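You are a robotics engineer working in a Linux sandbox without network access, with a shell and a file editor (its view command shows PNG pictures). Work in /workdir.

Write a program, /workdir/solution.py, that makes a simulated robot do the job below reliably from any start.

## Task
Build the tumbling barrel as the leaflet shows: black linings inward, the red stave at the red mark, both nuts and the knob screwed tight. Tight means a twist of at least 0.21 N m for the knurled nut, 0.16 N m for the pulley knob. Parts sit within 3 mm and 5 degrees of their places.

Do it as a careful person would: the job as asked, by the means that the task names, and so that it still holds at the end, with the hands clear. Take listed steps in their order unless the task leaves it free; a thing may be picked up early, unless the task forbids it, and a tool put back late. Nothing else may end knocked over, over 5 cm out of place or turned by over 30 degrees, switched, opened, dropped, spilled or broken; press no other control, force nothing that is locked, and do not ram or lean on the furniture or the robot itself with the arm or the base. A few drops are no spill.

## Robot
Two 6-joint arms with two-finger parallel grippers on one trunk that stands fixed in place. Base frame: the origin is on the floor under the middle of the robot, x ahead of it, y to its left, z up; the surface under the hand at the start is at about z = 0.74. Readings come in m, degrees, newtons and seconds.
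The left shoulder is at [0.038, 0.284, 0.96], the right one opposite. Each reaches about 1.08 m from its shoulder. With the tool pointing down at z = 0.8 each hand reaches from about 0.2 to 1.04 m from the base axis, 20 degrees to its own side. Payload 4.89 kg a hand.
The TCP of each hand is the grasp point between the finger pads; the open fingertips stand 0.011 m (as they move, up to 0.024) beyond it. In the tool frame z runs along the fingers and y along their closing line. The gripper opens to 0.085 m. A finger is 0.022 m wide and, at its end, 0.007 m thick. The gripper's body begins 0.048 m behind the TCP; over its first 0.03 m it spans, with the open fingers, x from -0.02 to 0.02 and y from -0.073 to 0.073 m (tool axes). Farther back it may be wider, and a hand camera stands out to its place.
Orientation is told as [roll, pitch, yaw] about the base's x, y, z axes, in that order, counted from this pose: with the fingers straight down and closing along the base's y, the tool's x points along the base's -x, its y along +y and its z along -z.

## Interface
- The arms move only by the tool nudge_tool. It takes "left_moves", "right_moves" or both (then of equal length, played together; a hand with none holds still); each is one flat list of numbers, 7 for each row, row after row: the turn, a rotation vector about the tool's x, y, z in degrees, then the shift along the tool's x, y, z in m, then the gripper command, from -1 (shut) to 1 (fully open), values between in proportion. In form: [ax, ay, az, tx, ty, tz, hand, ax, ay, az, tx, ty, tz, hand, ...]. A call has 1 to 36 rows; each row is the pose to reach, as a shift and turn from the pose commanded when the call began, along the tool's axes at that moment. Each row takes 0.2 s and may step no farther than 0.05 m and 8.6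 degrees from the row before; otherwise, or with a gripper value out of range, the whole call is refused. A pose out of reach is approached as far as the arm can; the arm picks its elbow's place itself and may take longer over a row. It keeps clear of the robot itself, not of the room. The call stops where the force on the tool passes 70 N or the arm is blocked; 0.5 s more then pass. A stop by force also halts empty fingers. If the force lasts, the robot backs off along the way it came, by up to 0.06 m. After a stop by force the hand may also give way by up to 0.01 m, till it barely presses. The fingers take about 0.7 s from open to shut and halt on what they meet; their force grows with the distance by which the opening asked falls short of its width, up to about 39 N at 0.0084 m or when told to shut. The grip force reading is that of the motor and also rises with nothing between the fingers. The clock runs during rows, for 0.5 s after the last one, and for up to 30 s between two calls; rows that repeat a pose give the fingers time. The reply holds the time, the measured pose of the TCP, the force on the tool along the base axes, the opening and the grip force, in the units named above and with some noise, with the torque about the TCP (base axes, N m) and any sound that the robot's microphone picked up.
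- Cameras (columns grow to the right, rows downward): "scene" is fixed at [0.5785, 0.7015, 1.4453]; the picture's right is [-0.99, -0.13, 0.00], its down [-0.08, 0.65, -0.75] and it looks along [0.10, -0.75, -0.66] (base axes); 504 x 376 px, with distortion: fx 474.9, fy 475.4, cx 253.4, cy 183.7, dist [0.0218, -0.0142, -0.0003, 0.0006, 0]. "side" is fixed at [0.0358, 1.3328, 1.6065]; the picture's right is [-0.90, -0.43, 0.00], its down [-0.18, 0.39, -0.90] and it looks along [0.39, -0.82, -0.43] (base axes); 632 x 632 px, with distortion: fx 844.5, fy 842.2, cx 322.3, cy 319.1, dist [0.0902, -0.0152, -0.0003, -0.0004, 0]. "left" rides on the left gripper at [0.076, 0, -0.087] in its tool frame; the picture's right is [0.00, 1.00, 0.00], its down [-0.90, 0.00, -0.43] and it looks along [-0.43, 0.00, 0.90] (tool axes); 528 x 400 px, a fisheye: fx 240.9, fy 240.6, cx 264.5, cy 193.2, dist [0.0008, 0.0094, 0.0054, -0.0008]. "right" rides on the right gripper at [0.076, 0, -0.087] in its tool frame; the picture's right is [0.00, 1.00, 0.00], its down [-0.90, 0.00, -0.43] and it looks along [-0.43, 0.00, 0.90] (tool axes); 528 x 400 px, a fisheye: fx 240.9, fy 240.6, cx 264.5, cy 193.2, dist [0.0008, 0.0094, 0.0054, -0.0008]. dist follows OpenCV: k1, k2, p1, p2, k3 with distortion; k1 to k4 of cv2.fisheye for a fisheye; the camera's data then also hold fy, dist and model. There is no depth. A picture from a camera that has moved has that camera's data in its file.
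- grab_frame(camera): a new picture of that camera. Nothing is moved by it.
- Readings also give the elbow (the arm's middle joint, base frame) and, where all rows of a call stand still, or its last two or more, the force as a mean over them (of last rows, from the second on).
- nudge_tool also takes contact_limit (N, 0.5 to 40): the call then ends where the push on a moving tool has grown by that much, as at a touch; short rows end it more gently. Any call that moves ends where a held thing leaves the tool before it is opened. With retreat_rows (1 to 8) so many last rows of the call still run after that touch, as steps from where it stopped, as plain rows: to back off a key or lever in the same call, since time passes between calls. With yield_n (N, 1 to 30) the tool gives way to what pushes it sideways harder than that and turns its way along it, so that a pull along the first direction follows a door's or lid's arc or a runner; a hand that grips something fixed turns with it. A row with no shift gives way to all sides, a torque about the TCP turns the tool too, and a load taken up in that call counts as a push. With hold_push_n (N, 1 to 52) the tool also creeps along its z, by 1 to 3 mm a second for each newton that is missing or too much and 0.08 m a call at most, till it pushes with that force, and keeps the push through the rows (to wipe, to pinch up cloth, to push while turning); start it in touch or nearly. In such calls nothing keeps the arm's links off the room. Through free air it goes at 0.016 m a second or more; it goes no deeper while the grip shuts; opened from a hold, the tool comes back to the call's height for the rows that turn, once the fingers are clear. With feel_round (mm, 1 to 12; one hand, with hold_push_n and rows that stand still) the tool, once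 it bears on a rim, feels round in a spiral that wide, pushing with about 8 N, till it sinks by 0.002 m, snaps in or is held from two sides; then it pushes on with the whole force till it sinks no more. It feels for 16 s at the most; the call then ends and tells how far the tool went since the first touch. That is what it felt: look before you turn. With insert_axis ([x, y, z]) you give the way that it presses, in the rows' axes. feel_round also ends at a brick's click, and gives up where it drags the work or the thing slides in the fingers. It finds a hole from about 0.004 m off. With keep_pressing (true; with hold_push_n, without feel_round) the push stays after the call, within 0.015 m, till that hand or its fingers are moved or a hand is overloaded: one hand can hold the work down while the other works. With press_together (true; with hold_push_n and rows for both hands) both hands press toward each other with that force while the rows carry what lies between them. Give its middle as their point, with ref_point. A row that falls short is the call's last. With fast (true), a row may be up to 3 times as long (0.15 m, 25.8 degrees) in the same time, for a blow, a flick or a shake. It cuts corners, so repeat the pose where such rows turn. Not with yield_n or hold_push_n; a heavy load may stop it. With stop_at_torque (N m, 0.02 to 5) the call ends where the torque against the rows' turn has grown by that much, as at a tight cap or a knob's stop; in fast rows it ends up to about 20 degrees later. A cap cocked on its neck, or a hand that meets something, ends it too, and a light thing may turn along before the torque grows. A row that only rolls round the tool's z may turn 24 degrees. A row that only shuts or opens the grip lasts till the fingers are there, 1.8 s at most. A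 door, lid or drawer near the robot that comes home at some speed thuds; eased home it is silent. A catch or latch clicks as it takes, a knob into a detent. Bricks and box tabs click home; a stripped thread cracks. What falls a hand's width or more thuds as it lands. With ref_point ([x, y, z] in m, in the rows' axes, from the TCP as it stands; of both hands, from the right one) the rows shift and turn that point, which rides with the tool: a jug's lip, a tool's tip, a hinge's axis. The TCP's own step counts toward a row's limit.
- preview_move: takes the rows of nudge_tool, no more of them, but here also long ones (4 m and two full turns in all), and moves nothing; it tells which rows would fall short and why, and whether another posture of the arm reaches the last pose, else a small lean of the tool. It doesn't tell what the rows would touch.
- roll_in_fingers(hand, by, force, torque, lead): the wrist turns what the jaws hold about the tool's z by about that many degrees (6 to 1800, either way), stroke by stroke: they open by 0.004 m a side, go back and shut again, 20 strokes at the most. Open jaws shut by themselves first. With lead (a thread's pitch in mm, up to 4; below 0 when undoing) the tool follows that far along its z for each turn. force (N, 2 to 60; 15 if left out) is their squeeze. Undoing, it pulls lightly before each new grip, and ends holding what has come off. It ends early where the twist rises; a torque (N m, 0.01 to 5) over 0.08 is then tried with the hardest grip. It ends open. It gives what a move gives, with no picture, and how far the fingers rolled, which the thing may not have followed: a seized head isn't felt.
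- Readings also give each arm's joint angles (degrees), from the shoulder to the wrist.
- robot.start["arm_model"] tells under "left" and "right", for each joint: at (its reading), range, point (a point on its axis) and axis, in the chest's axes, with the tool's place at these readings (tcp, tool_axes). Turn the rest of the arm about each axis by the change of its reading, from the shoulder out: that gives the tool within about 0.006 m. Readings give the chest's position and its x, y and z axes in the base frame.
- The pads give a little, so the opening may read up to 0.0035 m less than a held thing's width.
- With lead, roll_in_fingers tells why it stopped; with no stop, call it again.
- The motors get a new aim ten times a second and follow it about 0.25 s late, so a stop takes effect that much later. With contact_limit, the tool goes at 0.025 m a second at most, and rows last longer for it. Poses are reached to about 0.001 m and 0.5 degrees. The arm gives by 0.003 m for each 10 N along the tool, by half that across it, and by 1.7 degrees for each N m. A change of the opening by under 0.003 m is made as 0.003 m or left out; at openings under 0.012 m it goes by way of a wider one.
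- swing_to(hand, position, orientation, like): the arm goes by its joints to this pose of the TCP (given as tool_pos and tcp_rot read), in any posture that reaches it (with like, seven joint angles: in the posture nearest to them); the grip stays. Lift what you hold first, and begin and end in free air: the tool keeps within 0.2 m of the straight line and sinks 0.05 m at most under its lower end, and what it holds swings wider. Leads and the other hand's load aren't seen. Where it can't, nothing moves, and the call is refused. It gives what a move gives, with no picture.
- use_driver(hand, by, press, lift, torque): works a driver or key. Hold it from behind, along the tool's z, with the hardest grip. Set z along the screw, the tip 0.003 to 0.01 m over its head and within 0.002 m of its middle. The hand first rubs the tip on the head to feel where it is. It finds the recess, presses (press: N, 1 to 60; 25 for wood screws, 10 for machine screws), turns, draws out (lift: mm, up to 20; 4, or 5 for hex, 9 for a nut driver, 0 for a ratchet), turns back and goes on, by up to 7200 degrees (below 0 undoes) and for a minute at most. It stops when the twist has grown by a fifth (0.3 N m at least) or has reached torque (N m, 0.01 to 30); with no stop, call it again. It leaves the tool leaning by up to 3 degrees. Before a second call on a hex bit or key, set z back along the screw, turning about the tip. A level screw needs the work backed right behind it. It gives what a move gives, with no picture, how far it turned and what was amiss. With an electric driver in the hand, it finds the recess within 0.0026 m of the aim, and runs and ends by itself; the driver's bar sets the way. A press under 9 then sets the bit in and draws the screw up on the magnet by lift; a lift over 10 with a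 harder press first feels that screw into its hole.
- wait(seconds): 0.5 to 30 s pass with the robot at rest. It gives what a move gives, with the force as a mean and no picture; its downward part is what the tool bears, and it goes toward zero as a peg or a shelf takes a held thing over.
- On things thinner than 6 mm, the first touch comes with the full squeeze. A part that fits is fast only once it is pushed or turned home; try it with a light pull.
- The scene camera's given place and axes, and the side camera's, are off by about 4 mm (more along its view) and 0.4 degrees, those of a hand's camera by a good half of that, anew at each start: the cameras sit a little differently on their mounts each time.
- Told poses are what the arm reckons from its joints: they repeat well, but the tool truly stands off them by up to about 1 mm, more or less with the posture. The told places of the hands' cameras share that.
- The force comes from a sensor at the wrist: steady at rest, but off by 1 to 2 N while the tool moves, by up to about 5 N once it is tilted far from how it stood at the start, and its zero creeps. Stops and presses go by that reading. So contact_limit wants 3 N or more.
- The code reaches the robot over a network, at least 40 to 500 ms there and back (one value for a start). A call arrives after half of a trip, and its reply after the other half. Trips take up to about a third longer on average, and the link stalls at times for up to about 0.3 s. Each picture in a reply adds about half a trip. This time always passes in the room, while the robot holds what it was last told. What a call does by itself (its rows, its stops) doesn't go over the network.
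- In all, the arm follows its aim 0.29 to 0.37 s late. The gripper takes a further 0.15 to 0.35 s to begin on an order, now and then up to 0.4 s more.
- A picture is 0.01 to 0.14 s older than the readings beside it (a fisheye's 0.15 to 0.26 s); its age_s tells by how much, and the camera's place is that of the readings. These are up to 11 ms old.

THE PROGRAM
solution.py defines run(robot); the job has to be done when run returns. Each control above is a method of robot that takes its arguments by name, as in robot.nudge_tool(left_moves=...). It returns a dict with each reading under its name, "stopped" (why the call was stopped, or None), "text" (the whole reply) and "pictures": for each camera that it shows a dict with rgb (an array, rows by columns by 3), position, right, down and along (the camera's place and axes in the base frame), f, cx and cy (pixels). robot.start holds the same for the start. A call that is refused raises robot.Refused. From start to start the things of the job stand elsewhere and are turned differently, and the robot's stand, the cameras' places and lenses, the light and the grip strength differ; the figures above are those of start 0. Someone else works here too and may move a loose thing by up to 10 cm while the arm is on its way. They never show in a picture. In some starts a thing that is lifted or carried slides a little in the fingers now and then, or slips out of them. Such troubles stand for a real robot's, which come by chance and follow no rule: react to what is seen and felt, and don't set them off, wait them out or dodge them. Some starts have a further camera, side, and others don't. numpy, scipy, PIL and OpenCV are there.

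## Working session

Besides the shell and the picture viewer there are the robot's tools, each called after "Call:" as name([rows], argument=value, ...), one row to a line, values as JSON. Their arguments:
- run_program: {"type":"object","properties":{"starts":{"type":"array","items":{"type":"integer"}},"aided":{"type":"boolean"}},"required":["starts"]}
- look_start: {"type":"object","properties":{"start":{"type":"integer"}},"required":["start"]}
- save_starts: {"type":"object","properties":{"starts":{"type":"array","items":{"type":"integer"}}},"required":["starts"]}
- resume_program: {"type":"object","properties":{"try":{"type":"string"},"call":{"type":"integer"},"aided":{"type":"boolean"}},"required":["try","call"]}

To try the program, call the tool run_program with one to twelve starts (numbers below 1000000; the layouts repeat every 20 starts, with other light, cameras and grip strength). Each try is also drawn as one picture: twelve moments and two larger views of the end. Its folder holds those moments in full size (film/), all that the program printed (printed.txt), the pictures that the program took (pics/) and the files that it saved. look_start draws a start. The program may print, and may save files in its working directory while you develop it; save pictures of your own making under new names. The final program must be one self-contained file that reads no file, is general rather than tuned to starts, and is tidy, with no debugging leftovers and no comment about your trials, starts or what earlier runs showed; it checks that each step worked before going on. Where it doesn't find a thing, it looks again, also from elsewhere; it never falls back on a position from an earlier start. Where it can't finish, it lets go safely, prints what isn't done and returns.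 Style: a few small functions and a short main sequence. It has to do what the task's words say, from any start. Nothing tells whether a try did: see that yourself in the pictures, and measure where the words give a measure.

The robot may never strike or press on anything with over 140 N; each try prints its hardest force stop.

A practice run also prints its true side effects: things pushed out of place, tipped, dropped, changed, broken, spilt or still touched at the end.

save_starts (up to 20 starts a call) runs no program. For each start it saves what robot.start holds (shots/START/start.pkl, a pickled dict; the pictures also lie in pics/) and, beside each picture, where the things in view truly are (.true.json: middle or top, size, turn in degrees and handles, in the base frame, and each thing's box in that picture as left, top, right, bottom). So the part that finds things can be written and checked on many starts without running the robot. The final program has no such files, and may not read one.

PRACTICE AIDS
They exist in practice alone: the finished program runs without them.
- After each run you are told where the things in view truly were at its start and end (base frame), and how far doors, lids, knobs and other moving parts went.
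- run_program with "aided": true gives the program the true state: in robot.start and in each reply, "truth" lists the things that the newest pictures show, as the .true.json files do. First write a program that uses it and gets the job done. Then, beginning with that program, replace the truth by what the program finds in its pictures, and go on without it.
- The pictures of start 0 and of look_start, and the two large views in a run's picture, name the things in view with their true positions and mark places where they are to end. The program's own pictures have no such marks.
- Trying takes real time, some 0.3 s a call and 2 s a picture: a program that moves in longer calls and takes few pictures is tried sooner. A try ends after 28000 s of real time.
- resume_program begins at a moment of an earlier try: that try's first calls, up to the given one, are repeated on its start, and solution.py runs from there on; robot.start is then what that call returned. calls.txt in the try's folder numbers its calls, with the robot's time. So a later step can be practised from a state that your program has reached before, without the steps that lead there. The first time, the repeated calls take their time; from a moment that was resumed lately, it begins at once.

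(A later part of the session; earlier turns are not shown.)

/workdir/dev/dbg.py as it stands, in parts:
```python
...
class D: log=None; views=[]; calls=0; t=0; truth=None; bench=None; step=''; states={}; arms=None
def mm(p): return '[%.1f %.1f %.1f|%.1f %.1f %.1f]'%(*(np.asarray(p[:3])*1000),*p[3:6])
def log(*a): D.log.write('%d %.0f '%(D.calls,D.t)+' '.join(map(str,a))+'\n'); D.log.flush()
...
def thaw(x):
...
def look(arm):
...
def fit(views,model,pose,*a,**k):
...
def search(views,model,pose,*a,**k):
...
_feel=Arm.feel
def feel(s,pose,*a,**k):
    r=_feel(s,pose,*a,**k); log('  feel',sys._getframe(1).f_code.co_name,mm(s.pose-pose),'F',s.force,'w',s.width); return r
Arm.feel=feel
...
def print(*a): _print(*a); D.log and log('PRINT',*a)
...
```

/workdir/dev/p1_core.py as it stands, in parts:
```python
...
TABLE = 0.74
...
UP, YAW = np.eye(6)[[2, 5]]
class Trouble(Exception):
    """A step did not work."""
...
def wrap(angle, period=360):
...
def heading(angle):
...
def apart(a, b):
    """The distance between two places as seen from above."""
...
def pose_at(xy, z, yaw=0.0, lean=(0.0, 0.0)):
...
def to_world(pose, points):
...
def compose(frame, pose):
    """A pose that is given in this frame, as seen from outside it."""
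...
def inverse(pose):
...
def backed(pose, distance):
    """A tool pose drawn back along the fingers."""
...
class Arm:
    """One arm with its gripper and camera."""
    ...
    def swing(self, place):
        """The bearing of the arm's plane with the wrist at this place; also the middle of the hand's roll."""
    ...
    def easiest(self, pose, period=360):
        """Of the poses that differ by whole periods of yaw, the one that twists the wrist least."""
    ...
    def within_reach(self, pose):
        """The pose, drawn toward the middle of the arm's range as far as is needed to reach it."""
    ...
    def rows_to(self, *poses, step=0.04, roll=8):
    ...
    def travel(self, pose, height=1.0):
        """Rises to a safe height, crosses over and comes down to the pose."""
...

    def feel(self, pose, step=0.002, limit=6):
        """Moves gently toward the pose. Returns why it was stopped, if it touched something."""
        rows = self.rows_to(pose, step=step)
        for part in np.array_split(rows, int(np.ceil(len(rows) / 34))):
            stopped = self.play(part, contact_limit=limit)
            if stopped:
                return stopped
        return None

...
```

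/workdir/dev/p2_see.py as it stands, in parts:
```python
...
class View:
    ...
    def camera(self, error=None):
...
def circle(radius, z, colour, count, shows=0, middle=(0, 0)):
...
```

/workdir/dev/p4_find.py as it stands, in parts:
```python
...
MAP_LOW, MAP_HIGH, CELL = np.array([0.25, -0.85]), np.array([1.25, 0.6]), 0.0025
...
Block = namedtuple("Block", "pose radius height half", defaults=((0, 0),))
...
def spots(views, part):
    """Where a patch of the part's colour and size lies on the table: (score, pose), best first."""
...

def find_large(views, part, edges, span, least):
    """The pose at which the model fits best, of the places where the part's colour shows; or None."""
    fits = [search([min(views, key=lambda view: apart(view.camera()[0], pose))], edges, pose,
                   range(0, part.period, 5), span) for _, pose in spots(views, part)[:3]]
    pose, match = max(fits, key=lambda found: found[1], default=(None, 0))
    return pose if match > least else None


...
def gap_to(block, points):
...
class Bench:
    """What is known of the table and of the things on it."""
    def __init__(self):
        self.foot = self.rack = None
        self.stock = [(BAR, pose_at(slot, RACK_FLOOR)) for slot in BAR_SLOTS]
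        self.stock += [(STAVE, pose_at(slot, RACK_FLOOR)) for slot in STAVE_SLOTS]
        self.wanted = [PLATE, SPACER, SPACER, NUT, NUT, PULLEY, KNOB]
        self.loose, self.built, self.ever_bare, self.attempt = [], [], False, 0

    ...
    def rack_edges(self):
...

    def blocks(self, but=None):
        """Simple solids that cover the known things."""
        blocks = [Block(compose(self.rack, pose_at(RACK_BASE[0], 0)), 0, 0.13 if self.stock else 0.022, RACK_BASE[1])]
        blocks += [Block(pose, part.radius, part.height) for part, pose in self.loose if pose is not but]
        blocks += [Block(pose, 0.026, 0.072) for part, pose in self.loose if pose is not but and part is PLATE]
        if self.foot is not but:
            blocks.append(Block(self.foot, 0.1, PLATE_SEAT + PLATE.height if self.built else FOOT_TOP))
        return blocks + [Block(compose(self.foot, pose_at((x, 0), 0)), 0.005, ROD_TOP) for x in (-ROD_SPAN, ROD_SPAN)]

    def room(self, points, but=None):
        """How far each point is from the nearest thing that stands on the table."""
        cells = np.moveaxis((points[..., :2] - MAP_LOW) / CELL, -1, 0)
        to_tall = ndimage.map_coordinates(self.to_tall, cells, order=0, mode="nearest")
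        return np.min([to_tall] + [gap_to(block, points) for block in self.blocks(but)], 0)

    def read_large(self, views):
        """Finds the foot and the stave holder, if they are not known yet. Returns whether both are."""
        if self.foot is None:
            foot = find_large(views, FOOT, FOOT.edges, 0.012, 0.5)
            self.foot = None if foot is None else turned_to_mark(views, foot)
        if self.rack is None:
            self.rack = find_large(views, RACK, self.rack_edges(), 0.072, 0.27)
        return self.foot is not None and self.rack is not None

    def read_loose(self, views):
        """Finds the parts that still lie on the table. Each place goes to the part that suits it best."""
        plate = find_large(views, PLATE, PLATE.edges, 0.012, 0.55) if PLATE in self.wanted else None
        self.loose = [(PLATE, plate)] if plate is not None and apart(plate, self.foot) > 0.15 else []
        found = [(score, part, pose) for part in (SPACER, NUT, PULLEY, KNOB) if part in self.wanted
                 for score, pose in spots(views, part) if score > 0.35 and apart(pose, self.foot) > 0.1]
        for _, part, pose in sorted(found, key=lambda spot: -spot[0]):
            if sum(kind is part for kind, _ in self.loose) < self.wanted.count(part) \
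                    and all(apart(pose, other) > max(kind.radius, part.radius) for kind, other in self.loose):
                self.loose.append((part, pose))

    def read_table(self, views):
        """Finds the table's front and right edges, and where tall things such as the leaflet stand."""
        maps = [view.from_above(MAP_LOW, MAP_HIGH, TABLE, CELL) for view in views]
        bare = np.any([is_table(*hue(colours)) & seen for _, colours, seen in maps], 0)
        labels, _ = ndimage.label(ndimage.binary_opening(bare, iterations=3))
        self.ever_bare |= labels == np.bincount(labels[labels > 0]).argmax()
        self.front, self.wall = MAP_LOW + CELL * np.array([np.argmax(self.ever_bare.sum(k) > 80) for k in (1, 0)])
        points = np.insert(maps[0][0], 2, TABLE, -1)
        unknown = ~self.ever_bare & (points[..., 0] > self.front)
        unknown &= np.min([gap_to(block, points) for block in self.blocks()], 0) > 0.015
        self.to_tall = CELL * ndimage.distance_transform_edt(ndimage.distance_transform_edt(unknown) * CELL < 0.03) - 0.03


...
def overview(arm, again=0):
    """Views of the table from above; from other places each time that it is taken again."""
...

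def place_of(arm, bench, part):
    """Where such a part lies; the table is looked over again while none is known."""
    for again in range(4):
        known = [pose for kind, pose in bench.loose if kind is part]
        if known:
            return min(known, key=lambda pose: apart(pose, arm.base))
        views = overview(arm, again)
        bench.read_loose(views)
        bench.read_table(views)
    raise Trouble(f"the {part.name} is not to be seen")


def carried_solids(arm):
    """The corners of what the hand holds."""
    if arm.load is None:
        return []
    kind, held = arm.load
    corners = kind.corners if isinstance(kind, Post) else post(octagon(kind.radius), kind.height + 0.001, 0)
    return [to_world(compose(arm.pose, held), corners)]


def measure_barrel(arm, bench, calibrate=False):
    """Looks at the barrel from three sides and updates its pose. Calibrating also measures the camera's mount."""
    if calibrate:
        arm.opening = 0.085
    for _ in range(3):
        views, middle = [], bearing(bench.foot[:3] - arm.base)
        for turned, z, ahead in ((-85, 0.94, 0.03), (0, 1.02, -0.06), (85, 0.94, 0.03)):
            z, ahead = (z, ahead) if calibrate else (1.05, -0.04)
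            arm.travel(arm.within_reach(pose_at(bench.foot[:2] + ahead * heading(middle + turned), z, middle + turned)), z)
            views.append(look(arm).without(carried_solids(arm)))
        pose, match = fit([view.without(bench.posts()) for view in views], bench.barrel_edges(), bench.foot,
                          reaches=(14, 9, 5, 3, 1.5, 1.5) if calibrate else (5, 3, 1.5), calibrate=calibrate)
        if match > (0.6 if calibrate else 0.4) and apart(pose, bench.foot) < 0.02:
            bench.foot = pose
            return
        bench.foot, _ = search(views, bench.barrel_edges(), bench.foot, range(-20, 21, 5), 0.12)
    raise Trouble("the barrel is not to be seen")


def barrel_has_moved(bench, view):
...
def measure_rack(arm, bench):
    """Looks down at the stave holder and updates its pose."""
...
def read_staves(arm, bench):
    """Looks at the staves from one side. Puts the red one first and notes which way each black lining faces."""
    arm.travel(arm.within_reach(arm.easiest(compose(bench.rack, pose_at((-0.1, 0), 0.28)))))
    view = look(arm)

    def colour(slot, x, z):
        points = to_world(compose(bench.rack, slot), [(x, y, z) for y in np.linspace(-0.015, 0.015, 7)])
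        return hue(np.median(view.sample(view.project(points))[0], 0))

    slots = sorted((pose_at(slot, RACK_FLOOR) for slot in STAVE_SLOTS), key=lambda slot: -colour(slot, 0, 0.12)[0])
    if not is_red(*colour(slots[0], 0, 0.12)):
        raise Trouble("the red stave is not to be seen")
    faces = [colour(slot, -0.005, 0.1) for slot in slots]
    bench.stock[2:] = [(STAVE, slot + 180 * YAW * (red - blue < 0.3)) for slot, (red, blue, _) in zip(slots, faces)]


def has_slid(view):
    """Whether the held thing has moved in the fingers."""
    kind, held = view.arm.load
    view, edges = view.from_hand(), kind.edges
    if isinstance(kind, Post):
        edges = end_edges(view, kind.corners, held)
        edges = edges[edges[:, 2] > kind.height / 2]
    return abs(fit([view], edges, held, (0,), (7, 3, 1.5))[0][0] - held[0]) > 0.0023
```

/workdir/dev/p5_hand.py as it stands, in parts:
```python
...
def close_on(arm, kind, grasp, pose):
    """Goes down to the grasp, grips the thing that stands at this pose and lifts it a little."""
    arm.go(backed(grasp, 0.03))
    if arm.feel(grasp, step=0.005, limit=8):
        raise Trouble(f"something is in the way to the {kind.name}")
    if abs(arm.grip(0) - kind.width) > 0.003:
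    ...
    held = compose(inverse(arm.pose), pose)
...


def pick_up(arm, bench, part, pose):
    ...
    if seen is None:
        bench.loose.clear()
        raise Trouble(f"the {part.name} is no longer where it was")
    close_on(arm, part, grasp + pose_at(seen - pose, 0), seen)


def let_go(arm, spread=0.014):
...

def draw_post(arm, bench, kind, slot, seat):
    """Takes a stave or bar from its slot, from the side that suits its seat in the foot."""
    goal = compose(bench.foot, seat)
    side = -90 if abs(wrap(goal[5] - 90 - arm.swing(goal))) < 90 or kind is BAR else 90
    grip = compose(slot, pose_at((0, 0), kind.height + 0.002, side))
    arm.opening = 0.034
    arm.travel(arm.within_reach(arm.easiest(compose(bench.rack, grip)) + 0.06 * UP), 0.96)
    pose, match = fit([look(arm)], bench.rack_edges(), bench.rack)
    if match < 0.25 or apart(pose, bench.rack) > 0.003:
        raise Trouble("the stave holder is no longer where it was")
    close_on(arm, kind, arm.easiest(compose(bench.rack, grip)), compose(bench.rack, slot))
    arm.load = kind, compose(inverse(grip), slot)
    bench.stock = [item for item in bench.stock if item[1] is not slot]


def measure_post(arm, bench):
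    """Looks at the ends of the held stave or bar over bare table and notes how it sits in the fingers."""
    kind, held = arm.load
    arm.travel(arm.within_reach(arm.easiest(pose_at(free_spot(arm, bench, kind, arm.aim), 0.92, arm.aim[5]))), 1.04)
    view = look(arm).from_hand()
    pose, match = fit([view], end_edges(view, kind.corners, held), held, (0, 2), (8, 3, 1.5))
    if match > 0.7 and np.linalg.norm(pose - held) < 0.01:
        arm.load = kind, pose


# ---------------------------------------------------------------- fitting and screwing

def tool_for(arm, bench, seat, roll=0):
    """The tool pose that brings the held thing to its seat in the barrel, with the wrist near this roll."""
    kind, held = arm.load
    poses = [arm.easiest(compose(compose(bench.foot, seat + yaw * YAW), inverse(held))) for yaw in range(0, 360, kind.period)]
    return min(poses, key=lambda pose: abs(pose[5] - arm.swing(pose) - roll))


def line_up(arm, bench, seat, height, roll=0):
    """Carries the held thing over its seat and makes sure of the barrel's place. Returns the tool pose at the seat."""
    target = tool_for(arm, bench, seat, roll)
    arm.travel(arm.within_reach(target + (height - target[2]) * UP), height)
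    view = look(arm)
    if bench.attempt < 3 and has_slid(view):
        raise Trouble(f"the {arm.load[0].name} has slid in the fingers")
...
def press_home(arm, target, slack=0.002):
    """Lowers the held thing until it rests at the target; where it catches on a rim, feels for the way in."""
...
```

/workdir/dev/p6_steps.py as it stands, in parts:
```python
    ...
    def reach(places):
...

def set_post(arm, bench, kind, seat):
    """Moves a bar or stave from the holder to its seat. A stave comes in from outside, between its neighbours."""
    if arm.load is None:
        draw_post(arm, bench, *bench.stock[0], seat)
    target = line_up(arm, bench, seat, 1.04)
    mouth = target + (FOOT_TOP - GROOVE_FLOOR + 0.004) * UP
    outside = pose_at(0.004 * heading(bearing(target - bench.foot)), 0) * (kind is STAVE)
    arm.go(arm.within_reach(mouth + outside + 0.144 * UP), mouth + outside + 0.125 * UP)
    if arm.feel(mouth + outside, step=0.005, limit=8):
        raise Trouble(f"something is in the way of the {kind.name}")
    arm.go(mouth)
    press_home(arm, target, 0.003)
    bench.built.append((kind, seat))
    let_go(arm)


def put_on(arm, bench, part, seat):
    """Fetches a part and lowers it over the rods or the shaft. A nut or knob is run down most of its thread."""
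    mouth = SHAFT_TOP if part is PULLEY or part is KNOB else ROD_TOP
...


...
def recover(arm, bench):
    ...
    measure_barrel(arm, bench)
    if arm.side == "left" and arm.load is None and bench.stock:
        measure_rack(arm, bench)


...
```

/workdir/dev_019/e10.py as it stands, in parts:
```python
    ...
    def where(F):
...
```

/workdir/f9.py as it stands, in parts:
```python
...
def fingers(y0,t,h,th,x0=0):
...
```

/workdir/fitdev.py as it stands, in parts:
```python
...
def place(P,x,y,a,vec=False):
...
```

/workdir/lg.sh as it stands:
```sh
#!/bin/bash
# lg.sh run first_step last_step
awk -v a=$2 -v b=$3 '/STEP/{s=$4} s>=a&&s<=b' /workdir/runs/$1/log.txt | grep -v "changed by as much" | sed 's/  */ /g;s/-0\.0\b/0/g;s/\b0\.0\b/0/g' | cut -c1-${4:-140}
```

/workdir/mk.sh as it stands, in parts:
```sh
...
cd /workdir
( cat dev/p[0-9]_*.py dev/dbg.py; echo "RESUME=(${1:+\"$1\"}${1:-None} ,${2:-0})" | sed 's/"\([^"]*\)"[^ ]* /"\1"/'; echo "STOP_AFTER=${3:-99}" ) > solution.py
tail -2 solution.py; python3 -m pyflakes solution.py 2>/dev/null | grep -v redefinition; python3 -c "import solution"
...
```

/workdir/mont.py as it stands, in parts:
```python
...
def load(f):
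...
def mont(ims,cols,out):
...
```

View /workdir/v/a.png

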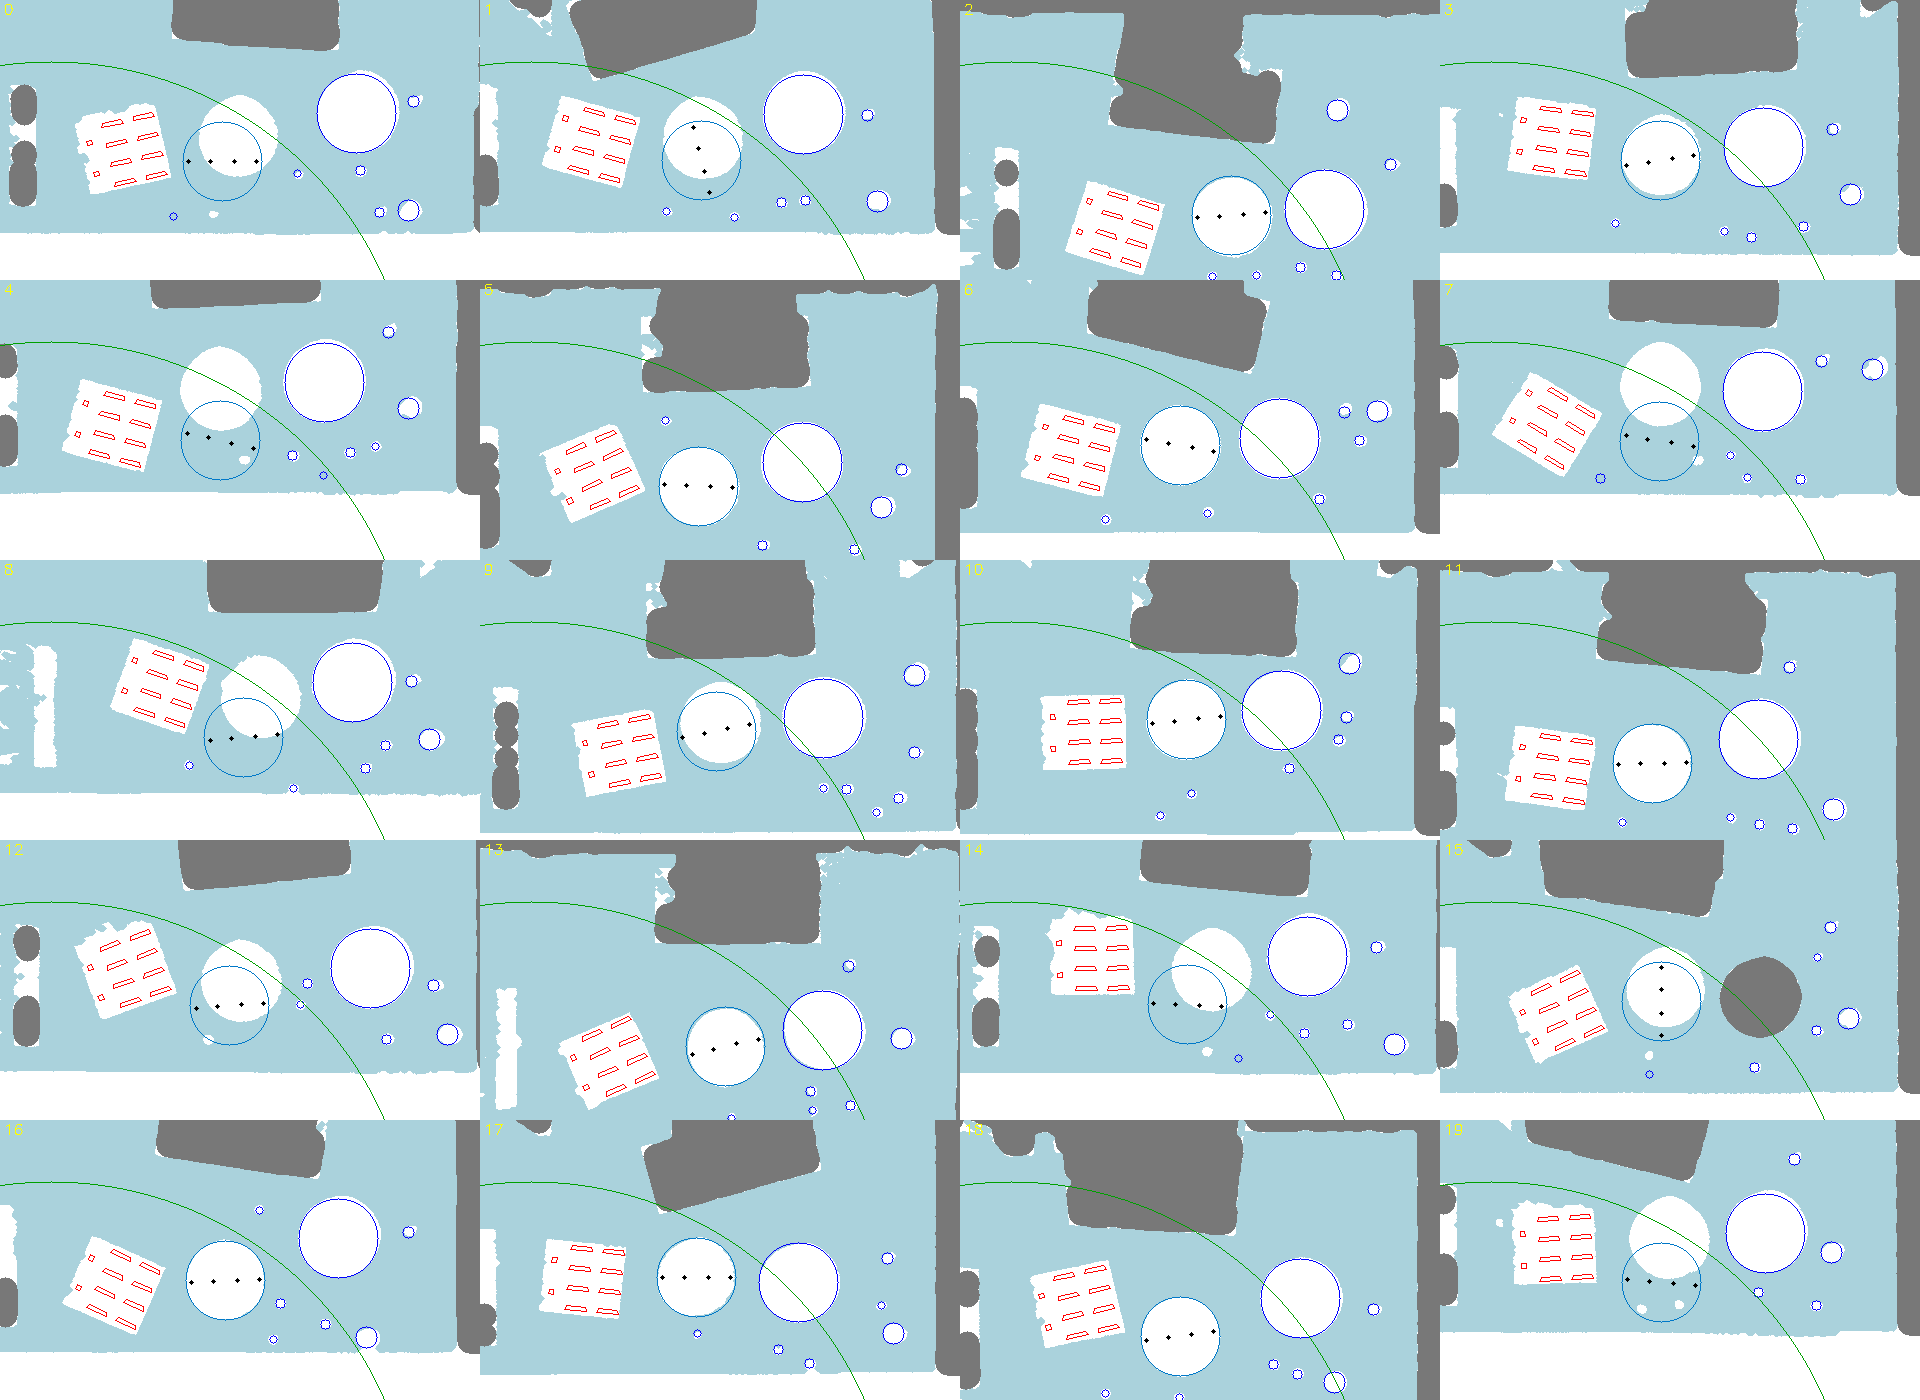

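```bash
cd /workdir && rm -rf dev_022 && cp -r dev dev_022 && python3 - <<'E'
import re
def sub(f,a,b,n=1):
    s=open(f).read(); assert a in s,(f,a); open(f,'w').write(s.replace(a,b,n))
sub('dev/p1_core.py','''    def feel(self, pose, step=0.002, limit=6):
        """Moves gently toward the pose. Returns why it was stopped, if it touched something."""
        rows = self.rows_to(pose, step=step)''','''    def feel(self, *poses, step=0.002, limit=6):
        """Moves gently by way of these poses. Returns why it was stopped, if it touched something."""
        rows = self.rows_to(*poses, step=step)''')
s=open('dev/p4_find.py').read()
a=s.index('    def blocks(self'); b=s.index('    def read_large')
s=s[:a]+'''    def blocks(self, but=None):
        """Simple solids that cover the known things."""
        things = [(kind, compose(self.rack, slot)) for kind, slot in self.stock] + self.loose + [(FOOT, self.foot)]
        things += [(kind, compose(self.foot, seat)) for kind, seat in self.built]
        blocks = [Block(pose, kind.radius, kind.height) if isinstance(kind, Part)
                  else Block(pose, 0, kind.height, kind.corners.max(0)[:2]) for kind, pose in things if pose is not but]
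        blocks += [Block(pose, 0.026, 0.072) for kind, pose in things if pose is not but and kind is PLATE]
        blocks += [Block(compose(self.foot, pose_at((x, 0), 0)), 0.005, ROD_TOP) for x in (-ROD_SPAN, ROD_SPAN)]
        return blocks + [Block(compose(self.rack, pose_at(RACK_BASE[0], 0)), 0, RACK.height, RACK_BASE[1])]

    def room(self, points, but=None, over=0):
        """How far each point is from the nearest thing that stands on the table and is over so high."""
        cells = np.moveaxis((points[..., :2] - MAP_LOW) / CELL, -1, 0)
        to_tall = ndimage.map_coordinates(self.to_tall, cells, order=0, mode="nearest")
        return np.min([to_tall] + [gap_to(block, points) for block in self.blocks(but) if block.height > over], 0)

    def ground(self, places, radius):
        """The height of the highest thing within this radius of each place."""
        points = np.insert(places[..., :2], 2, TABLE, -1)
        return np.max([(block.pose[2] + block.height - TABLE) * (gap_to(block, points) < radius)
                       for block in self.blocks()], 0)

'''+s[b:]
s=s.replace("self.foot = self.rack = None","self.foot = self.rack = self.stray = None")
s=s.replace('''    return abs(fit([view], edges, held, (0,), (7, 3, 1.5))[0][0] - held[0]) > 0.0023''','''    pose, match = fit([view], edges, held, (0,), (7, 3, 1.5))
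    return abs(pose[0] - held[0]) > 0.0023''')
open('dev/p4_find.py','w').write(s)

s=open('dev/p5_hand.py').read()
a=s.index('def draw_post'); b=s.index('# ---------------------------------------------------------------- fitting and screwing')
s=s[:a]+'''def draw_post(arm, bench, kind, slot, seat):
    """Takes a stave or bar from its slot, from the side that suits its seat in the foot."""
    goal = compose(bench.foot, seat)
    side = -90 if abs(wrap(goal[5] - 90 - arm.swing(goal))) < 90 or kind is BAR else 90
    grip = compose(slot, pose_at((0, 0), kind.height - 0.011, side))
    arm.opening = kind.width + 0.016
    arm.travel(arm.within_reach(arm.easiest(compose(bench.rack, grip)) + 0.073 * UP), 0.96)
    pose, match = fit([look(arm)], bench.rack_edges(), bench.rack)
    if match < 0.25 or apart(pose, bench.rack) > 0.003:
        raise Trouble("the stave holder is no longer where it was")
    close_on(arm, kind, arm.easiest(compose(bench.rack, grip)), compose(bench.rack, slot))
    arm.load = kind, compose(inverse(grip), slot)
    bench.stock = [item for item in bench.stock if item[1] is not slot]


def route(arm, bench, start, goal):
    """A level way for a post that keeps off tall things, the table's edge and the limit of the arm's reach."""
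    steps = np.arange(-90, 91) * 0.005
    points = np.stack(np.meshgrid(goal[0] + steps, goal[1] + steps, [TABLE], indexing="ij"), -1)[:, :, 0]
    price = (0.03 / np.maximum(bench.room(points, over=FOOT_TOP) - 0.036, 0.001)) ** 2
    price += 100 * np.maximum(bench.front + 0.09 - points[..., 0], 0) + 1000 * (apart(points, arm.base) > 0.895)
    cost, lengths = np.where(apart(points, goal) < 0.001, 0, np.inf), np.hypot(*np.mgrid[-1:2, -1:2])
    for _ in range(200):
        cost = np.minimum(cost, ndimage.grey_erosion(cost, structure=-lengths) + price)
    cells = [np.array(np.unravel_index(apart(points, start).argmin(), cost.shape))]
    while cost[tuple(cells[-1])] > 0:
        i, j = cells[-1] - 1
        cells.append(cells[-1] - 1 + np.unravel_index((cost[i:i + 3, j:j + 3] + lengths + 1e9 * (lengths == 0)).argmin(), (3, 3)))
    places = ndimage.uniform_filter1d(points[tuple(np.transpose(cells))][:, :2], 3, axis=0, mode="nearest")
    return np.vstack([start[:2], places[2:-2:2], goal[:2]])


def carry_post(arm, bench, goal):
    """Takes the held post to this tool pose, low down, so that it cannot fall far. Returns the last view.

    Before it passes over anything higher, it is checked that the post has not sunk in the fingers.
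    """
    kind = arm.load[0]
    places = route(arm, bench, arm.aim, goal)
    way = np.linspace(arm.aim, goal, len(places))
    way[:, :2], way[:, 2] = places, goal[2]
    rises = np.flatnonzero(np.diff(bench.ground(places, kind.radius + 0.003)) > 0.004)
    for leg in np.split(way, sorted({1, *(rises + 1)})):
        if arm.feel(*leg, step=0.015):
            raise Trouble(f"something is in the way of the {kind.name}")
        view = look(arm)
        if has_slid(view):
            raise Trouble(f"the {kind.name} has slid in the fingers")
    return view


'''+s[b:]
s=s.replace('''    arm.go(backed(grasp, 0.03))
    if arm.feel(grasp, step=0.005, limit=8):''','''    arm.go(backed(grasp, 0.045 if isinstance(kind, Post) else 0.03))
    if arm.feel(grasp, step=0.005, limit=8):''')
open('dev/p5_hand.py','w').write(s)

s=open('dev/p6_steps.py').read()
a=s.index('def set_post'); b=s.index('def put_on')
s=s[:a]+'''def set_post(arm, bench, kind, seat):
    """Moves a bar or stave from the holder to its seat. A stave comes in from outside, between its neighbours."""
    draw_post(arm, bench, *bench.stock[0], seat)
    # The way in leans away from the nearer rod.
    way_in = bench.foot[5] + seat[5] + 180 + 11 * np.sign(seat[0] * seat[1])
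    outside = pose_at(0.045 * heading(way_in), 0) * (kind is STAVE)
    over = (FOOT_TOP - GROOVE_FLOOR + 0.008) * UP
    if barrel_has_moved(bench, carry_post(arm, bench, tool_for(arm, bench, seat) + over + outside)):
        raise Trouble("the barrel is no longer where it was")
    target = tool_for(arm, bench, seat)
    if arm.feel(target + over, step=0.005):
        raise Trouble(f"something is in the way of the {kind.name}")
    press_home(arm, target, 0.008)
    bench.built.append((kind, seat))
    let_go(arm, 0.01)


'''+s[b:]
s=s.replace('''    if arm.load is None:
        arm.opening = 0.085
    else:
        measure_post(arm, bench)
''','''    arm.opening = 0.085
''')
open('dev/p6_steps.py','w').write(s)
sub('dev/p4_find.py','''    slots = sorted((pose_at(slot, RACK_FLOOR) for slot in STAVE_SLOTS), key=lambda slot: -colour(slot, 0, 0.12)[0])
''','''    slots = sorted((pose_at(slot, RACK_FLOOR) for slot in STAVE_SLOTS), key=lambda slot: -colour(slot, 0, 0.12)[0])
    slots[1:] = sorted(slots[1:], key=lambda slot: apart(compose(bench.rack, slot), bench.foot))
''')
sub('dev/dbg.py','''def feel(s,pose,*a,**k):
    r=_feel(s,pose,*a,**k); log(''','''def feel(s,*a,**k):
    pose=a[-1]; r=_feel(s,*a,**k); log(''')
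E
python3 - <<'E'
import sys,time; sys.path.insert(0,'/workdir')
from off import *
ims=[]
class R: pass
for run in ['022_start19','022_start15','019_start7','018_start2']:
    S=pickle.load(open(f'/workdir/runs/{run}/dev.pkl','rb'))['states']
    b=Bench(); b.__dict__.update(thaw(S[3]['bench'])); arm=Arm.__new__(Arm); arm.__dict__.update(thaw(S[3]['arms'][0]))
    b.stock[3:]=sorted(b.stock[3:],key=lambda i:apart(compose(b.rack,i[1]),b.foot))
    seats=[(BAR, pose_at((x, 0), GROOVE_FLOOR, 90)) for x in (-SOCKET_SPAN, SOCKET_SPAN)]+[(STAVE, pose_at(STAVE_RING * heading(a), GROOVE_FLOOR, a + 180)) for a in MARK + 45 * np.arange(8)]
    im=np.full((480,640,3),255,np.uint8); px=lambda p:(int(400+(b.foot[1]-p[1])*1000),int(240+(b.foot[0]-p[0])*1000))
    cv2.circle(im,px(b.foot),100,(200,120,0),1); cv2.line(im,px((b.front,1)),px((b.front,-1)),(0,0,0))
    for x in (-.085,.085): cv2.circle(im,px(to_world(b.foot,[x,0,0])),4,(0,0,0),-1)
    for i,(k,seat) in enumerate(seats):
        _,slot=b.stock.pop(0); st=compose(b.rack,slot); g=compose(b.foot,seat)
        way_in = b.foot[5] + seat[5] + 180 + 11 * np.sign(seat[0] * seat[1])
        go=g+pose_at(0.045 * heading(way_in), 0) * (k is STAVE)
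        t=time.time(); P=route(arm,b,st,go); t=time.time()-t
        col=tuple(int(c) for c in cv2.applyColorMap(np.uint8([[i*25]]),cv2.COLORMAP_HSV)[0,0]*0.8)
        cv2.polylines(im,[np.array([px(p) for p in [*P,g]])],0,col,2)
        for q in (st,g): cv2.polylines(im,[np.array([px(c) for c in to_world(q,k.corners[4:8])])],1,col)
        print(run,i,'t %.1f len %.2f room %.3f reach %.3f'%(t,np.linalg.norm(np.diff(P,axis=0),axis=1).sum(),b.room(np.insert(P,2,TABLE,1),over=FOOT_TOP).min(),apart(P,arm.base).max()),np.flatnonzero(np.diff(b.ground(P,k.radius+.003))>.004),len(P))
        b.built.append((k,seat))
    ims.append(im)
mont(ims,2,'v/a.png')
E
```

```text
022_start19 0 t 0.1 len 0.51 room 0.039 reach 0.797 [33] 47
022_start19 1 t 0.1 len 0.57 room 0.039 reach 0.787 [15 42] 53
022_start19 2 t 0.1 len 0.23 room 0.045 reach 0.862 [9] 20
022_start19 3 t 0.1 len 0.13 room 0.045 reach 0.796 [9] 12
022_start19 4 t 0.1 len 0.22 room 0.045 reach 0.802 [15] 19
022_start19 5 t 0.1 len 0.35 room 0.053 reach 0.850 [23] 31
022_start19 6 t 0.1 len 0.36 room 0.045 reach 0.711 [16 26] 31
022_start19 7 t 0.1 len 0.66 room 0.044 reach 0.894 [27 51] 55
022_start19 8 t 0.1 len 0.46 room 0.045 reach 0.893 [27] 40
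022_start19 9 t 0.1 len 0.34 room 0.044 reach 0.894 [27] 33
022_start15 0 t 0.1 len 0.80 room 0.039 reach 0.858 [56] 67
022_start15 1 t 0.1 len 0.68 room 0.039 reach 0.858 [43] 58
022_start15 2 t 0.1 len 0.11 room 0.045 reach 0.706 [5] 10
022_start15 3 t 0.1 len 0.18 room 0.045 reach 0.679 [12] 15
022_start15 4 t 0.1 len 0.37 room 0.045 reach 0.737 [19 28] 31
022_start15 5 t 0.1 len 0.52 room 0.049 reach 0.819 [24 40] 45
022_start15 6 t 0.1 len 0.51 room 0.034 reach 0.871 [20 36] 48
022_start15 7 t 0.1 len 0.44 room 0.027 reach 0.893 [29 30] 37
022_start15 8 t 0.1 len 0.30 room 0.045 reach 0.845 [19] 24
022_start15 9 t 0.1 len 0.21 room 0.045 reach 0.771 [18] 21
019_start7 0 t 0.1 len 0.67 room 0.039 reach 0.894 [46] 57
019_start7 1 t 0.1 len 0.56 room 0.039 reach 0.893 [37] 49
019_start7 2 t 0.1 len 0.33 room 0.045 reach 0.714 [ 7 14] 29
019_start7 3 t 0.1 len 0.53 room 0.045 reach 0.893 [12 35 43] 46
019_start7 4 t 0.1 len 0.38 room 0.045 reach 0.893 [14] 33
019_start7 5 t 0.1 len 0.34 room 0.053 reach 0.893 [17] 29
019_start7 6 t 0.1 len 0.26 room 0.045 reach 0.881 [21] 24
019_start7 7 t 0.1 len 0.21 room 0.045 reach 0.814 [17] 20
019_start7 8 t 0.1 len 0.25 room 0.045 reach 0.732 [18] 21
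019_start7 9 t 0.1 len 0.32 room 0.045 reach 0.680 [21] 29
018_start2 0 t 0.1 len 0.67 room 0.039 reach 0.780 [49] 59
018_start2 1 t 0.1 len 0.57 room 0.039 reach 0.815 [38] 52
018_start2 2 t 0.1 len 0.32 room 0.045 reach 0.729 [17] 30
018_start2 3 t 0.1 len 0.53 room 0.045 reach 0.894 [11 44] 47
018_start2 4 t 0.1 len 0.38 room 0.045 reach 0.867 [13] 32
018_start2 5 t 0.1 len 0.35 room 0.053 reach 0.854 [18] 30
018_start2 6 t 0.1 len 0.27 room 0.045 reach 0.807 [21] 25
018_start2 7 t 0.1 len 0.23 room 0.045 reach 0.727 [18] 21
018_start2 8 t 0.1 len 0.26 room 0.045 reach 0.657 [20] 23
018_start2 9 t 0.1 len 0.31 room 0.045 reach 0.674 [26] 31
```

View /workdir/v/a.png

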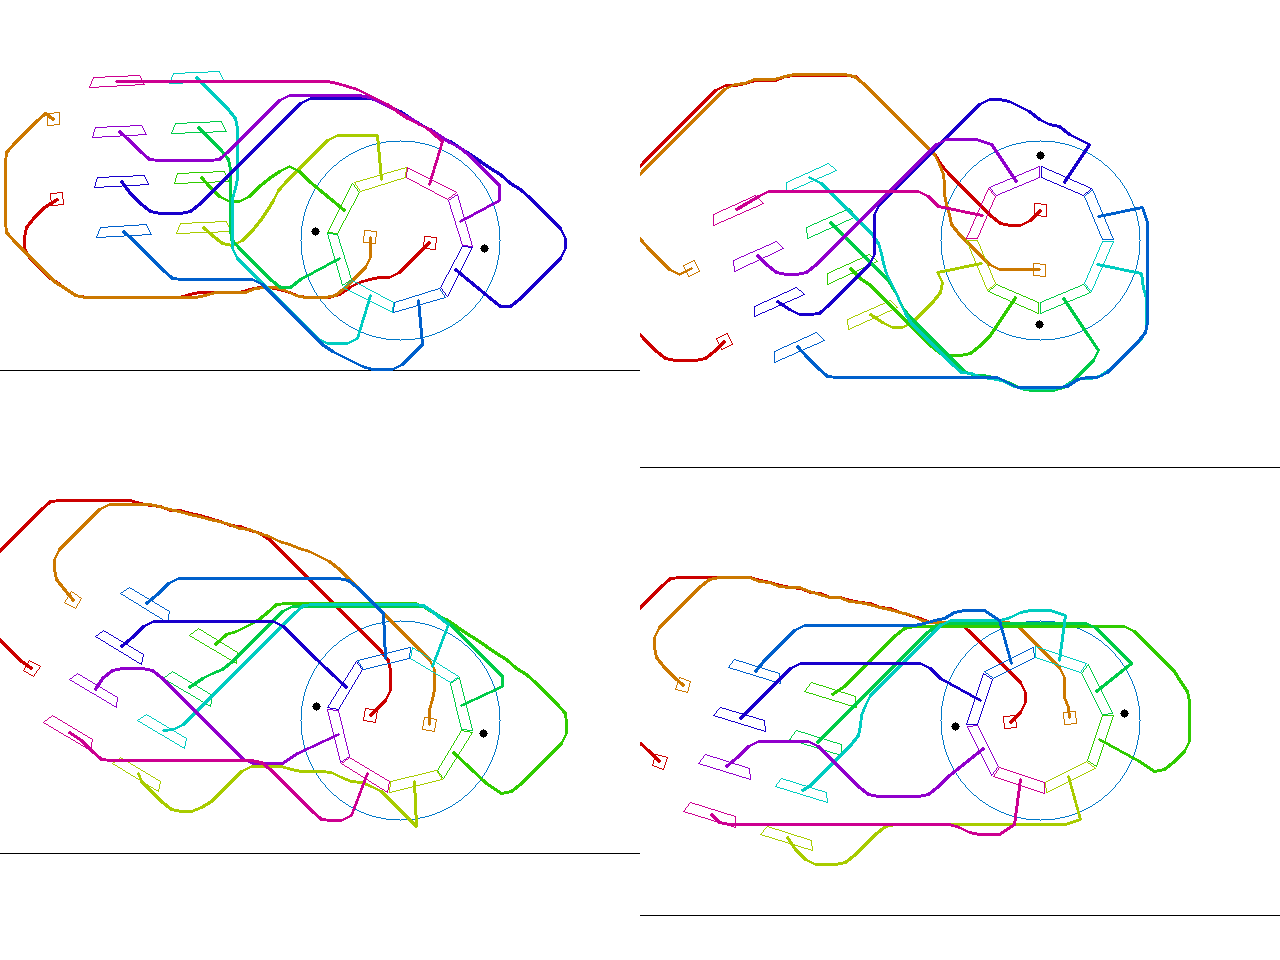

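```bash
cd /workdir && ./lg.sh 022_start15 0 1 200 | grep -v "^.* look" | head -50; echo; ./lg.sh 022_start19 0 1 200 | grep -v " look .* overview" | head -70
```

```text
0 0 STEP 0 finding the parts
19 29 search find_large m0.83 d [-0.2 -0.9 0|0 0 178.6] at [752.3 -15.9 740.0|0 0 178.6]
19 29 search find_large m0.31 d [2.7 -2.5 0|0 0 190.7] at [730.2 -252.5 740.0|0 0 190.7]
19 29 search find_large m0.16 d [3.9 3.9 0|0 0 270.8] at [783.9 248.9 740.0|0 0 270.8]
19 29 search find_large m0.53 d [-19.1 -32.7 0|0 0 23.8] at [695.9 229.8 740.0|0 0 23.8]
19 29 search find_large m0.26 d [57.7 46.8 0|0 0 94.1] at [697.7 521.8 740.0|0 0 94.1]
19 29 search find_large m0.53 d [-4.1 -0.5 0|0 0 86.5] at [728.4 -250.5 740.0|0 0 86.5]
19 29 search find_large m0.41 d [-2.9 -6.0 0|0 0 151.9] at [752.1 -21.0 740.0|0 0 151.9]
19 29 search find_large m0.24 d [11.8 4.5 0|0 0 39.4] at [804.3 252.0 740.0|0 0 39.4]
19 29 loose spacer[ 830. -395.] spacer[588. 25.] nut[ 648. -393.] pulley[ 678. -473.] knob[ 905. -428.] nut[ 555. -238.]
19 29 STEP 1 bringing the foot within reach
28 50 fit measure_barrel m0.89 d [0.3 -0.8 0|0 0 0.1] cam [1.1 -1.8 3.2|-0.2 -0.3 -0.1] at [752.7 -16.7 740.0|0 0 178.7]
28 50 plan_grasp -> [587.5 25.0 764.9|0 0 30.0]
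31 56 search sight m1.00 d [0.1 -0.7 0|0 0 0] at [587.6 24.3 740.0|0 0 0]
33 60 feel close_on [0.1 0.1 0.3|-0.1 0 0.1] F [0.4 1.1 0.6] w 0.0441
34 62 grip 0.022 F [0.4 1. 0.4] 28.3
35 64 free_spot -> [0.5375 0.0243 0.74 ]
37 72 feel set_aside [0.5 0.4 4.0|0 0 0.1] F [-0.1 1.5 0.9] w 0.022
52 96 fit measure_barrel m0.90 d [0.1 0.4 0|0 0 0.1] 
55 102 fit barrel_has_moved m0.57 d [-0.3 -0.5 0|0 0 -0.4] 
56 105 feel slide_foot [-0.5 0.4 0.2|0.2 -0.2 -0.1] F [0.3 1.8 0.6] w 0.036
57 107 grip 0.0304 F [ 1.2 -4. 0.2] 27.9
60 112 slide_foot -> None
71 130 fit measure_barrel m0.89 d [2.6 1.0 0|0 0 0.6] cam [1.0 -1.6 3.2|-0.2 -0.2 0] at [720.3 -5.7 740.0|0 0 179.5]

0 0 STEP 0 finding the parts
19 29 search find_large m0.30 d [-2.1 -0.5 0|0 0 287.2] at [837.9 -268.0 740.0|0 0 287.2]
19 29 search find_large m0.86 d [-0.8 -0.2 0|0 0 84.4] at [821.7 -27.7 740.0|0 0 84.4]
19 29 search find_large m0.16 d [-15.6 15.8 0|0 0 110.6] at [781.9 255.8 740.0|0 0 110.6]
19 29 search find_large m0.53 d [12.7 -17.2 0|0 0 2.4] at [802.7 237.8 740.0|0 0 2.4]
19 29 search find_large m0.20 d [-38.0 56.7 0|0 0 269.2] at [832.0 536.7 740.0|0 0 269.2]
19 29 search find_large m0.17 d [54.5 64.9 0|0 0 230.2] at [782.0 542.4 740.0|0 0 230.2]
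19 29 search find_large m0.76 d [-1.9 -0.7 0|0 0 1.1] at [840.6 -265.7 740.0|0 0 1.1]
19 29 search find_large m0.40 d [-4.2 -1.9 0|0 0 125.0] at [820.8 -29.4 740.0|0 0 125.0]
19 29 search find_large m0.17 d [4.5 -0.3 0|0 0 115.9] at [874.5 252.2 740.0|0 0 115.9]
19 29 loose top plate[ 841. -266.] spacer[663. -53.] nut[ 693. -248.] nut[ 660. -393.] pulley[ 793. -430.] spacer[653. 42.] knob[1025. -338.]
19 29 STEP 1 bringing the foot within reach
22 39 look 6 measure_barrel [837.4 -52.9 940.0|-0.1 -0.1 -57.8] 
25 44 look 7 measure_barrel [768.5 -54.9 1020.0|0.1 0.2 27.0] 
28 49 look 8 measure_barrel [810.4 0.4 940.0|0 -0.2 112.2] 
28 49 fit measure_barrel m0.90 d [1.0 3.9 0|0 0 -0.1] cam [-0.1 3.9 0.9|0 -0.2 0] at [822.6 -23.8 740.0|0 0 84.2]
28 49 plan_grasp -> [662.5 -52.5 764.9|0 0 20.0]
31 56 look 9 pick_up [662.5 -52.4 824.9|0 -0.1 20.1] 
31 56 search sight m1.00 d [1.2 4.7 0|0 0 0] at [663.7 -47.8 740.0|0 0 0]
33 59 feel close_on [0 -0.2 -0.5|0 -0.1 0] F [-0.2 0.1 0.5] w 0.044
34 61 grip 0 F [-0.2 0.4 0.4] 27.1
34 61 PRINT Trouble with bringing the foot within reach: the fingers missed the spacer.
41 74 look 10 measure_barrel [794.6 5.9 1050.3|0 0.2 -57.4] 
44 78 look 11 measure_barrel [787.3 -41.9 1050.1|-0.1 0 27.3] 
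47 83 look 12 measure_barrel [830.6 -63.9 1050.1|0.2 -0.1 112.2] 
47 83 fit measure_barrel m0.89 d [0.1 0.1 0|0 0 0] 
47 83 recover -> None
50 90 look 13 measure_barrel [839.2 -48.7 940.0|-0.2 0.1 -57.2] 
53 96 look 14 measure_barrel [769.2 -51.4 1020.0|0.1 0 27.5] 
58 103 look 15 measure_barrel [811.2 3.7 940.5|-0.1 -0.3 112.4] 
58 103 fit measure_barrel m0.88 d [0 -0.2 0|0 0 0] cam [0.2 3.9 0.8|0 -0.2 0] at [822.7 -23.8 740.0|0 0 84.2]
58 103 plan_grasp -> [652.5 42.5 764.9|0 0 30.0]
63 111 look 16 pick_up [652.6 43.3 825.3|0 -0.1 30.0] 
63 111 search sight m1.00 d [0.3 2.3 0|0 0 0] at [652.8 44.8 740.0|0 0 0]
65 115 feel close_on [0.5 0.8 5.8|0 -0.2 -0.1] F [-0.2 -0.2 1. ] w 0.044
65 115 PRINT Trouble with bringing the foot within reach: something is in the way to the spacer.
74 129 look 17 measure_barrel [794.1 6.1 1049.5|0.2 0.2 -57.5] 
77 134 look 18 measure_barrel [787.4 -41.7 1049.9|-0.1 0.3 27.5] 
80 139 look 19 measure_barrel [830.9 -63.8 1049.6|-0.2 0.1 112.4] 
80 139 fit measure_barrel m0.89 d [0.1 0.2 0|0 0 0] 
80 139 recover -> None
83 146 look 20 measure_barrel [838.2 -48.7 939.4|0.1 0.2 -57.4] 
86 151 look 21 measure_barrel [769.5 -51.0 1019.9|-0.2 0.1 27.6] 
91 158 look 22 measure_barrel [810.9 4.2 940.0|0 -0.1 112.4] 
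91 158 fit measure_barrel m0.89 d [-0.1 -0.3 0|0 0 -0.1] cam [-0.1 4.0 1.0|0 -0.2 0.1] at [822.6 -23.9 740.0|0 0 84.2]
94 163 look 23 slide_foot [747.7 16.6 816.0|0.1 -0.3 61.7] 
94 163 fit barrel_has_moved m0.69 d [-0.7 -0.3 0|0 0 -0.1] 
95 166 feel slide_foot [0 0.2 0.1|0.1 -0.3 0] F [-0.2 -0.1 1.1] w 0.0372
96 167 grip 0.0308 F [ 1.5 -1.3 3.4] 40.7
99 173 slide_foot -> None
102 179 look 24 measure_barrel [735.7 -27.9 939.9|-0.2 -0.3 -52.6] 
105 184 look 25 measure_barrel [666.6 -36.2 1019.4|0.2 -0.3 32.5] 
108 189 look 26 measure_barrel [703.2 23.1 939.5|-0.3 0.1 117.4] 
108 189 fit measure_barrel m0.89 d [1.2 0.2 0|0 0 0.3] cam [-0.2 3.6 1.1|0 -0.1 -0.1] at [718.9 -3.7 740.0|0 0 84.5]
```

```bash
cd /workdir && python3 - <<'E'
def sub(f,a,b,n=1):
    s=open(f).read(); assert a in s,(f,a); open(f,'w').write(s.replace(a,b,n))
f='dev/p4_find.py'
sub(f,'''def find_large(views, part, edges, span, least):
    """The pose at which the model fits best, of the places where the part's colour shows; or None."""
    fits = [search([min(views, key=lambda view: apart(view.camera()[0], pose))], edges, pose,
                   range(0, part.period, 5), span) for _, pose in spots(views, part)[:3]]
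''','''def find_large(views, part, edges, span, least, taken=()):
    """The pose at which the model fits best, of the free places where the part's colour shows; or None."""
    places = [pose for _, pose in spots(views, part) if all(apart(pose, other) > 0.15 for other in taken)]
    fits = [search([min(views, key=lambda view: apart(view.camera()[0], pose))], edges, pose,
                   range(0, part.period, 5), span) for pose in places[:3]]
''')
sub(f,'''        plate = find_large(views, PLATE, PLATE.edges, 0.012, 0.55) if PLATE in self.wanted else None
        self.loose = [(PLATE, plate)] if plate is not None and apart(plate, self.foot) > 0.15 else []
''','''        plate = find_large(views, PLATE, PLATE.edges, 0.012, 0.38, [self.foot]) if PLATE in self.wanted else None
        self.loose = [] if plate is None else [(PLATE, plate)]
''')
sub(f,'''* CELL < 0.03) - 0.03''','''* CELL < 0.02) - 0.02''')
sub(f,'''def place_of(arm, bench, part):''','''def look_over(arm, bench, again=0):
    views = overview(arm, again)
    bench.read_loose(views)
    bench.read_table(views)


def place_of(arm, bench, part):''')
sub(f,'''        views = overview(arm, again)
        bench.read_loose(views)
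        bench.read_table(views)
    raise''','''        look_over(arm, bench, again)
    raise''')
s=open(f).read()
s+='''

def views_round(arm, place, again=0):
    """Views of a place from above and from four sides."""
    arm.opening, views = 0.085, []
    for turned, back in ((-135, 0.09), (-45, 0.09), (0, -0.06), (45, 0.09), (135, 0.09)):
        yaw = arm.swing(place) + turned + 20 * (0, 1, -1)[again % 3]
        arm.travel(arm.within_reach(pose_at(place[:2] - back * heading(yaw), 0.98, yaw)), 0.98)
        views.append(look(arm))
    return views
'''
open(f,'w').write(s)
sub('dev/p5_hand.py','''    price = (0.03 / np.maximum(bench.room(points, over=FOOT_TOP) - 0.036, 0.001)) ** 2
''','''    room = np.minimum(bench.room(points, over=FOOT_TOP), bench.room(points, over=np.inf) - 0.05)
    price = (0.02 / np.maximum(room - 0.036, 0.001)) ** 2
''')
sub('dev/p5_hand.py','''        bench.loose.clear()
''','')
sub('dev/p6_steps.py','''    if arm.side == "left" and arm.load is None and bench.stock:
        measure_rack(arm, bench)
''','''    if arm.side == "right":
        look_over(arm, bench)
    elif bench.stock:
        measure_rack(arm, bench)
''')
E
./mk.sh "" "" 13
cat >> solution.py <<'E'
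def recover(arm,bench):
    where=arm.pose.copy(); log('LOST at',mm(where),'w',arm.width)
    look(arm)
    arm.grip(arm.width+0.012); arm.load=None; arm.go(arm.aim+0.06*UP,step=.01)
    views_round(arm,where)
    log([(t['name'],t['centre'],t['tilt']) for t in D.truth if apart(t['centre'],where)<0.13 and ('stave' in t['name'] or 'bar' in t['name'])])
    raise KeyboardInterrupt
E
```

```text
RESUME=(None ,0)
STOP_AFTER=13
```

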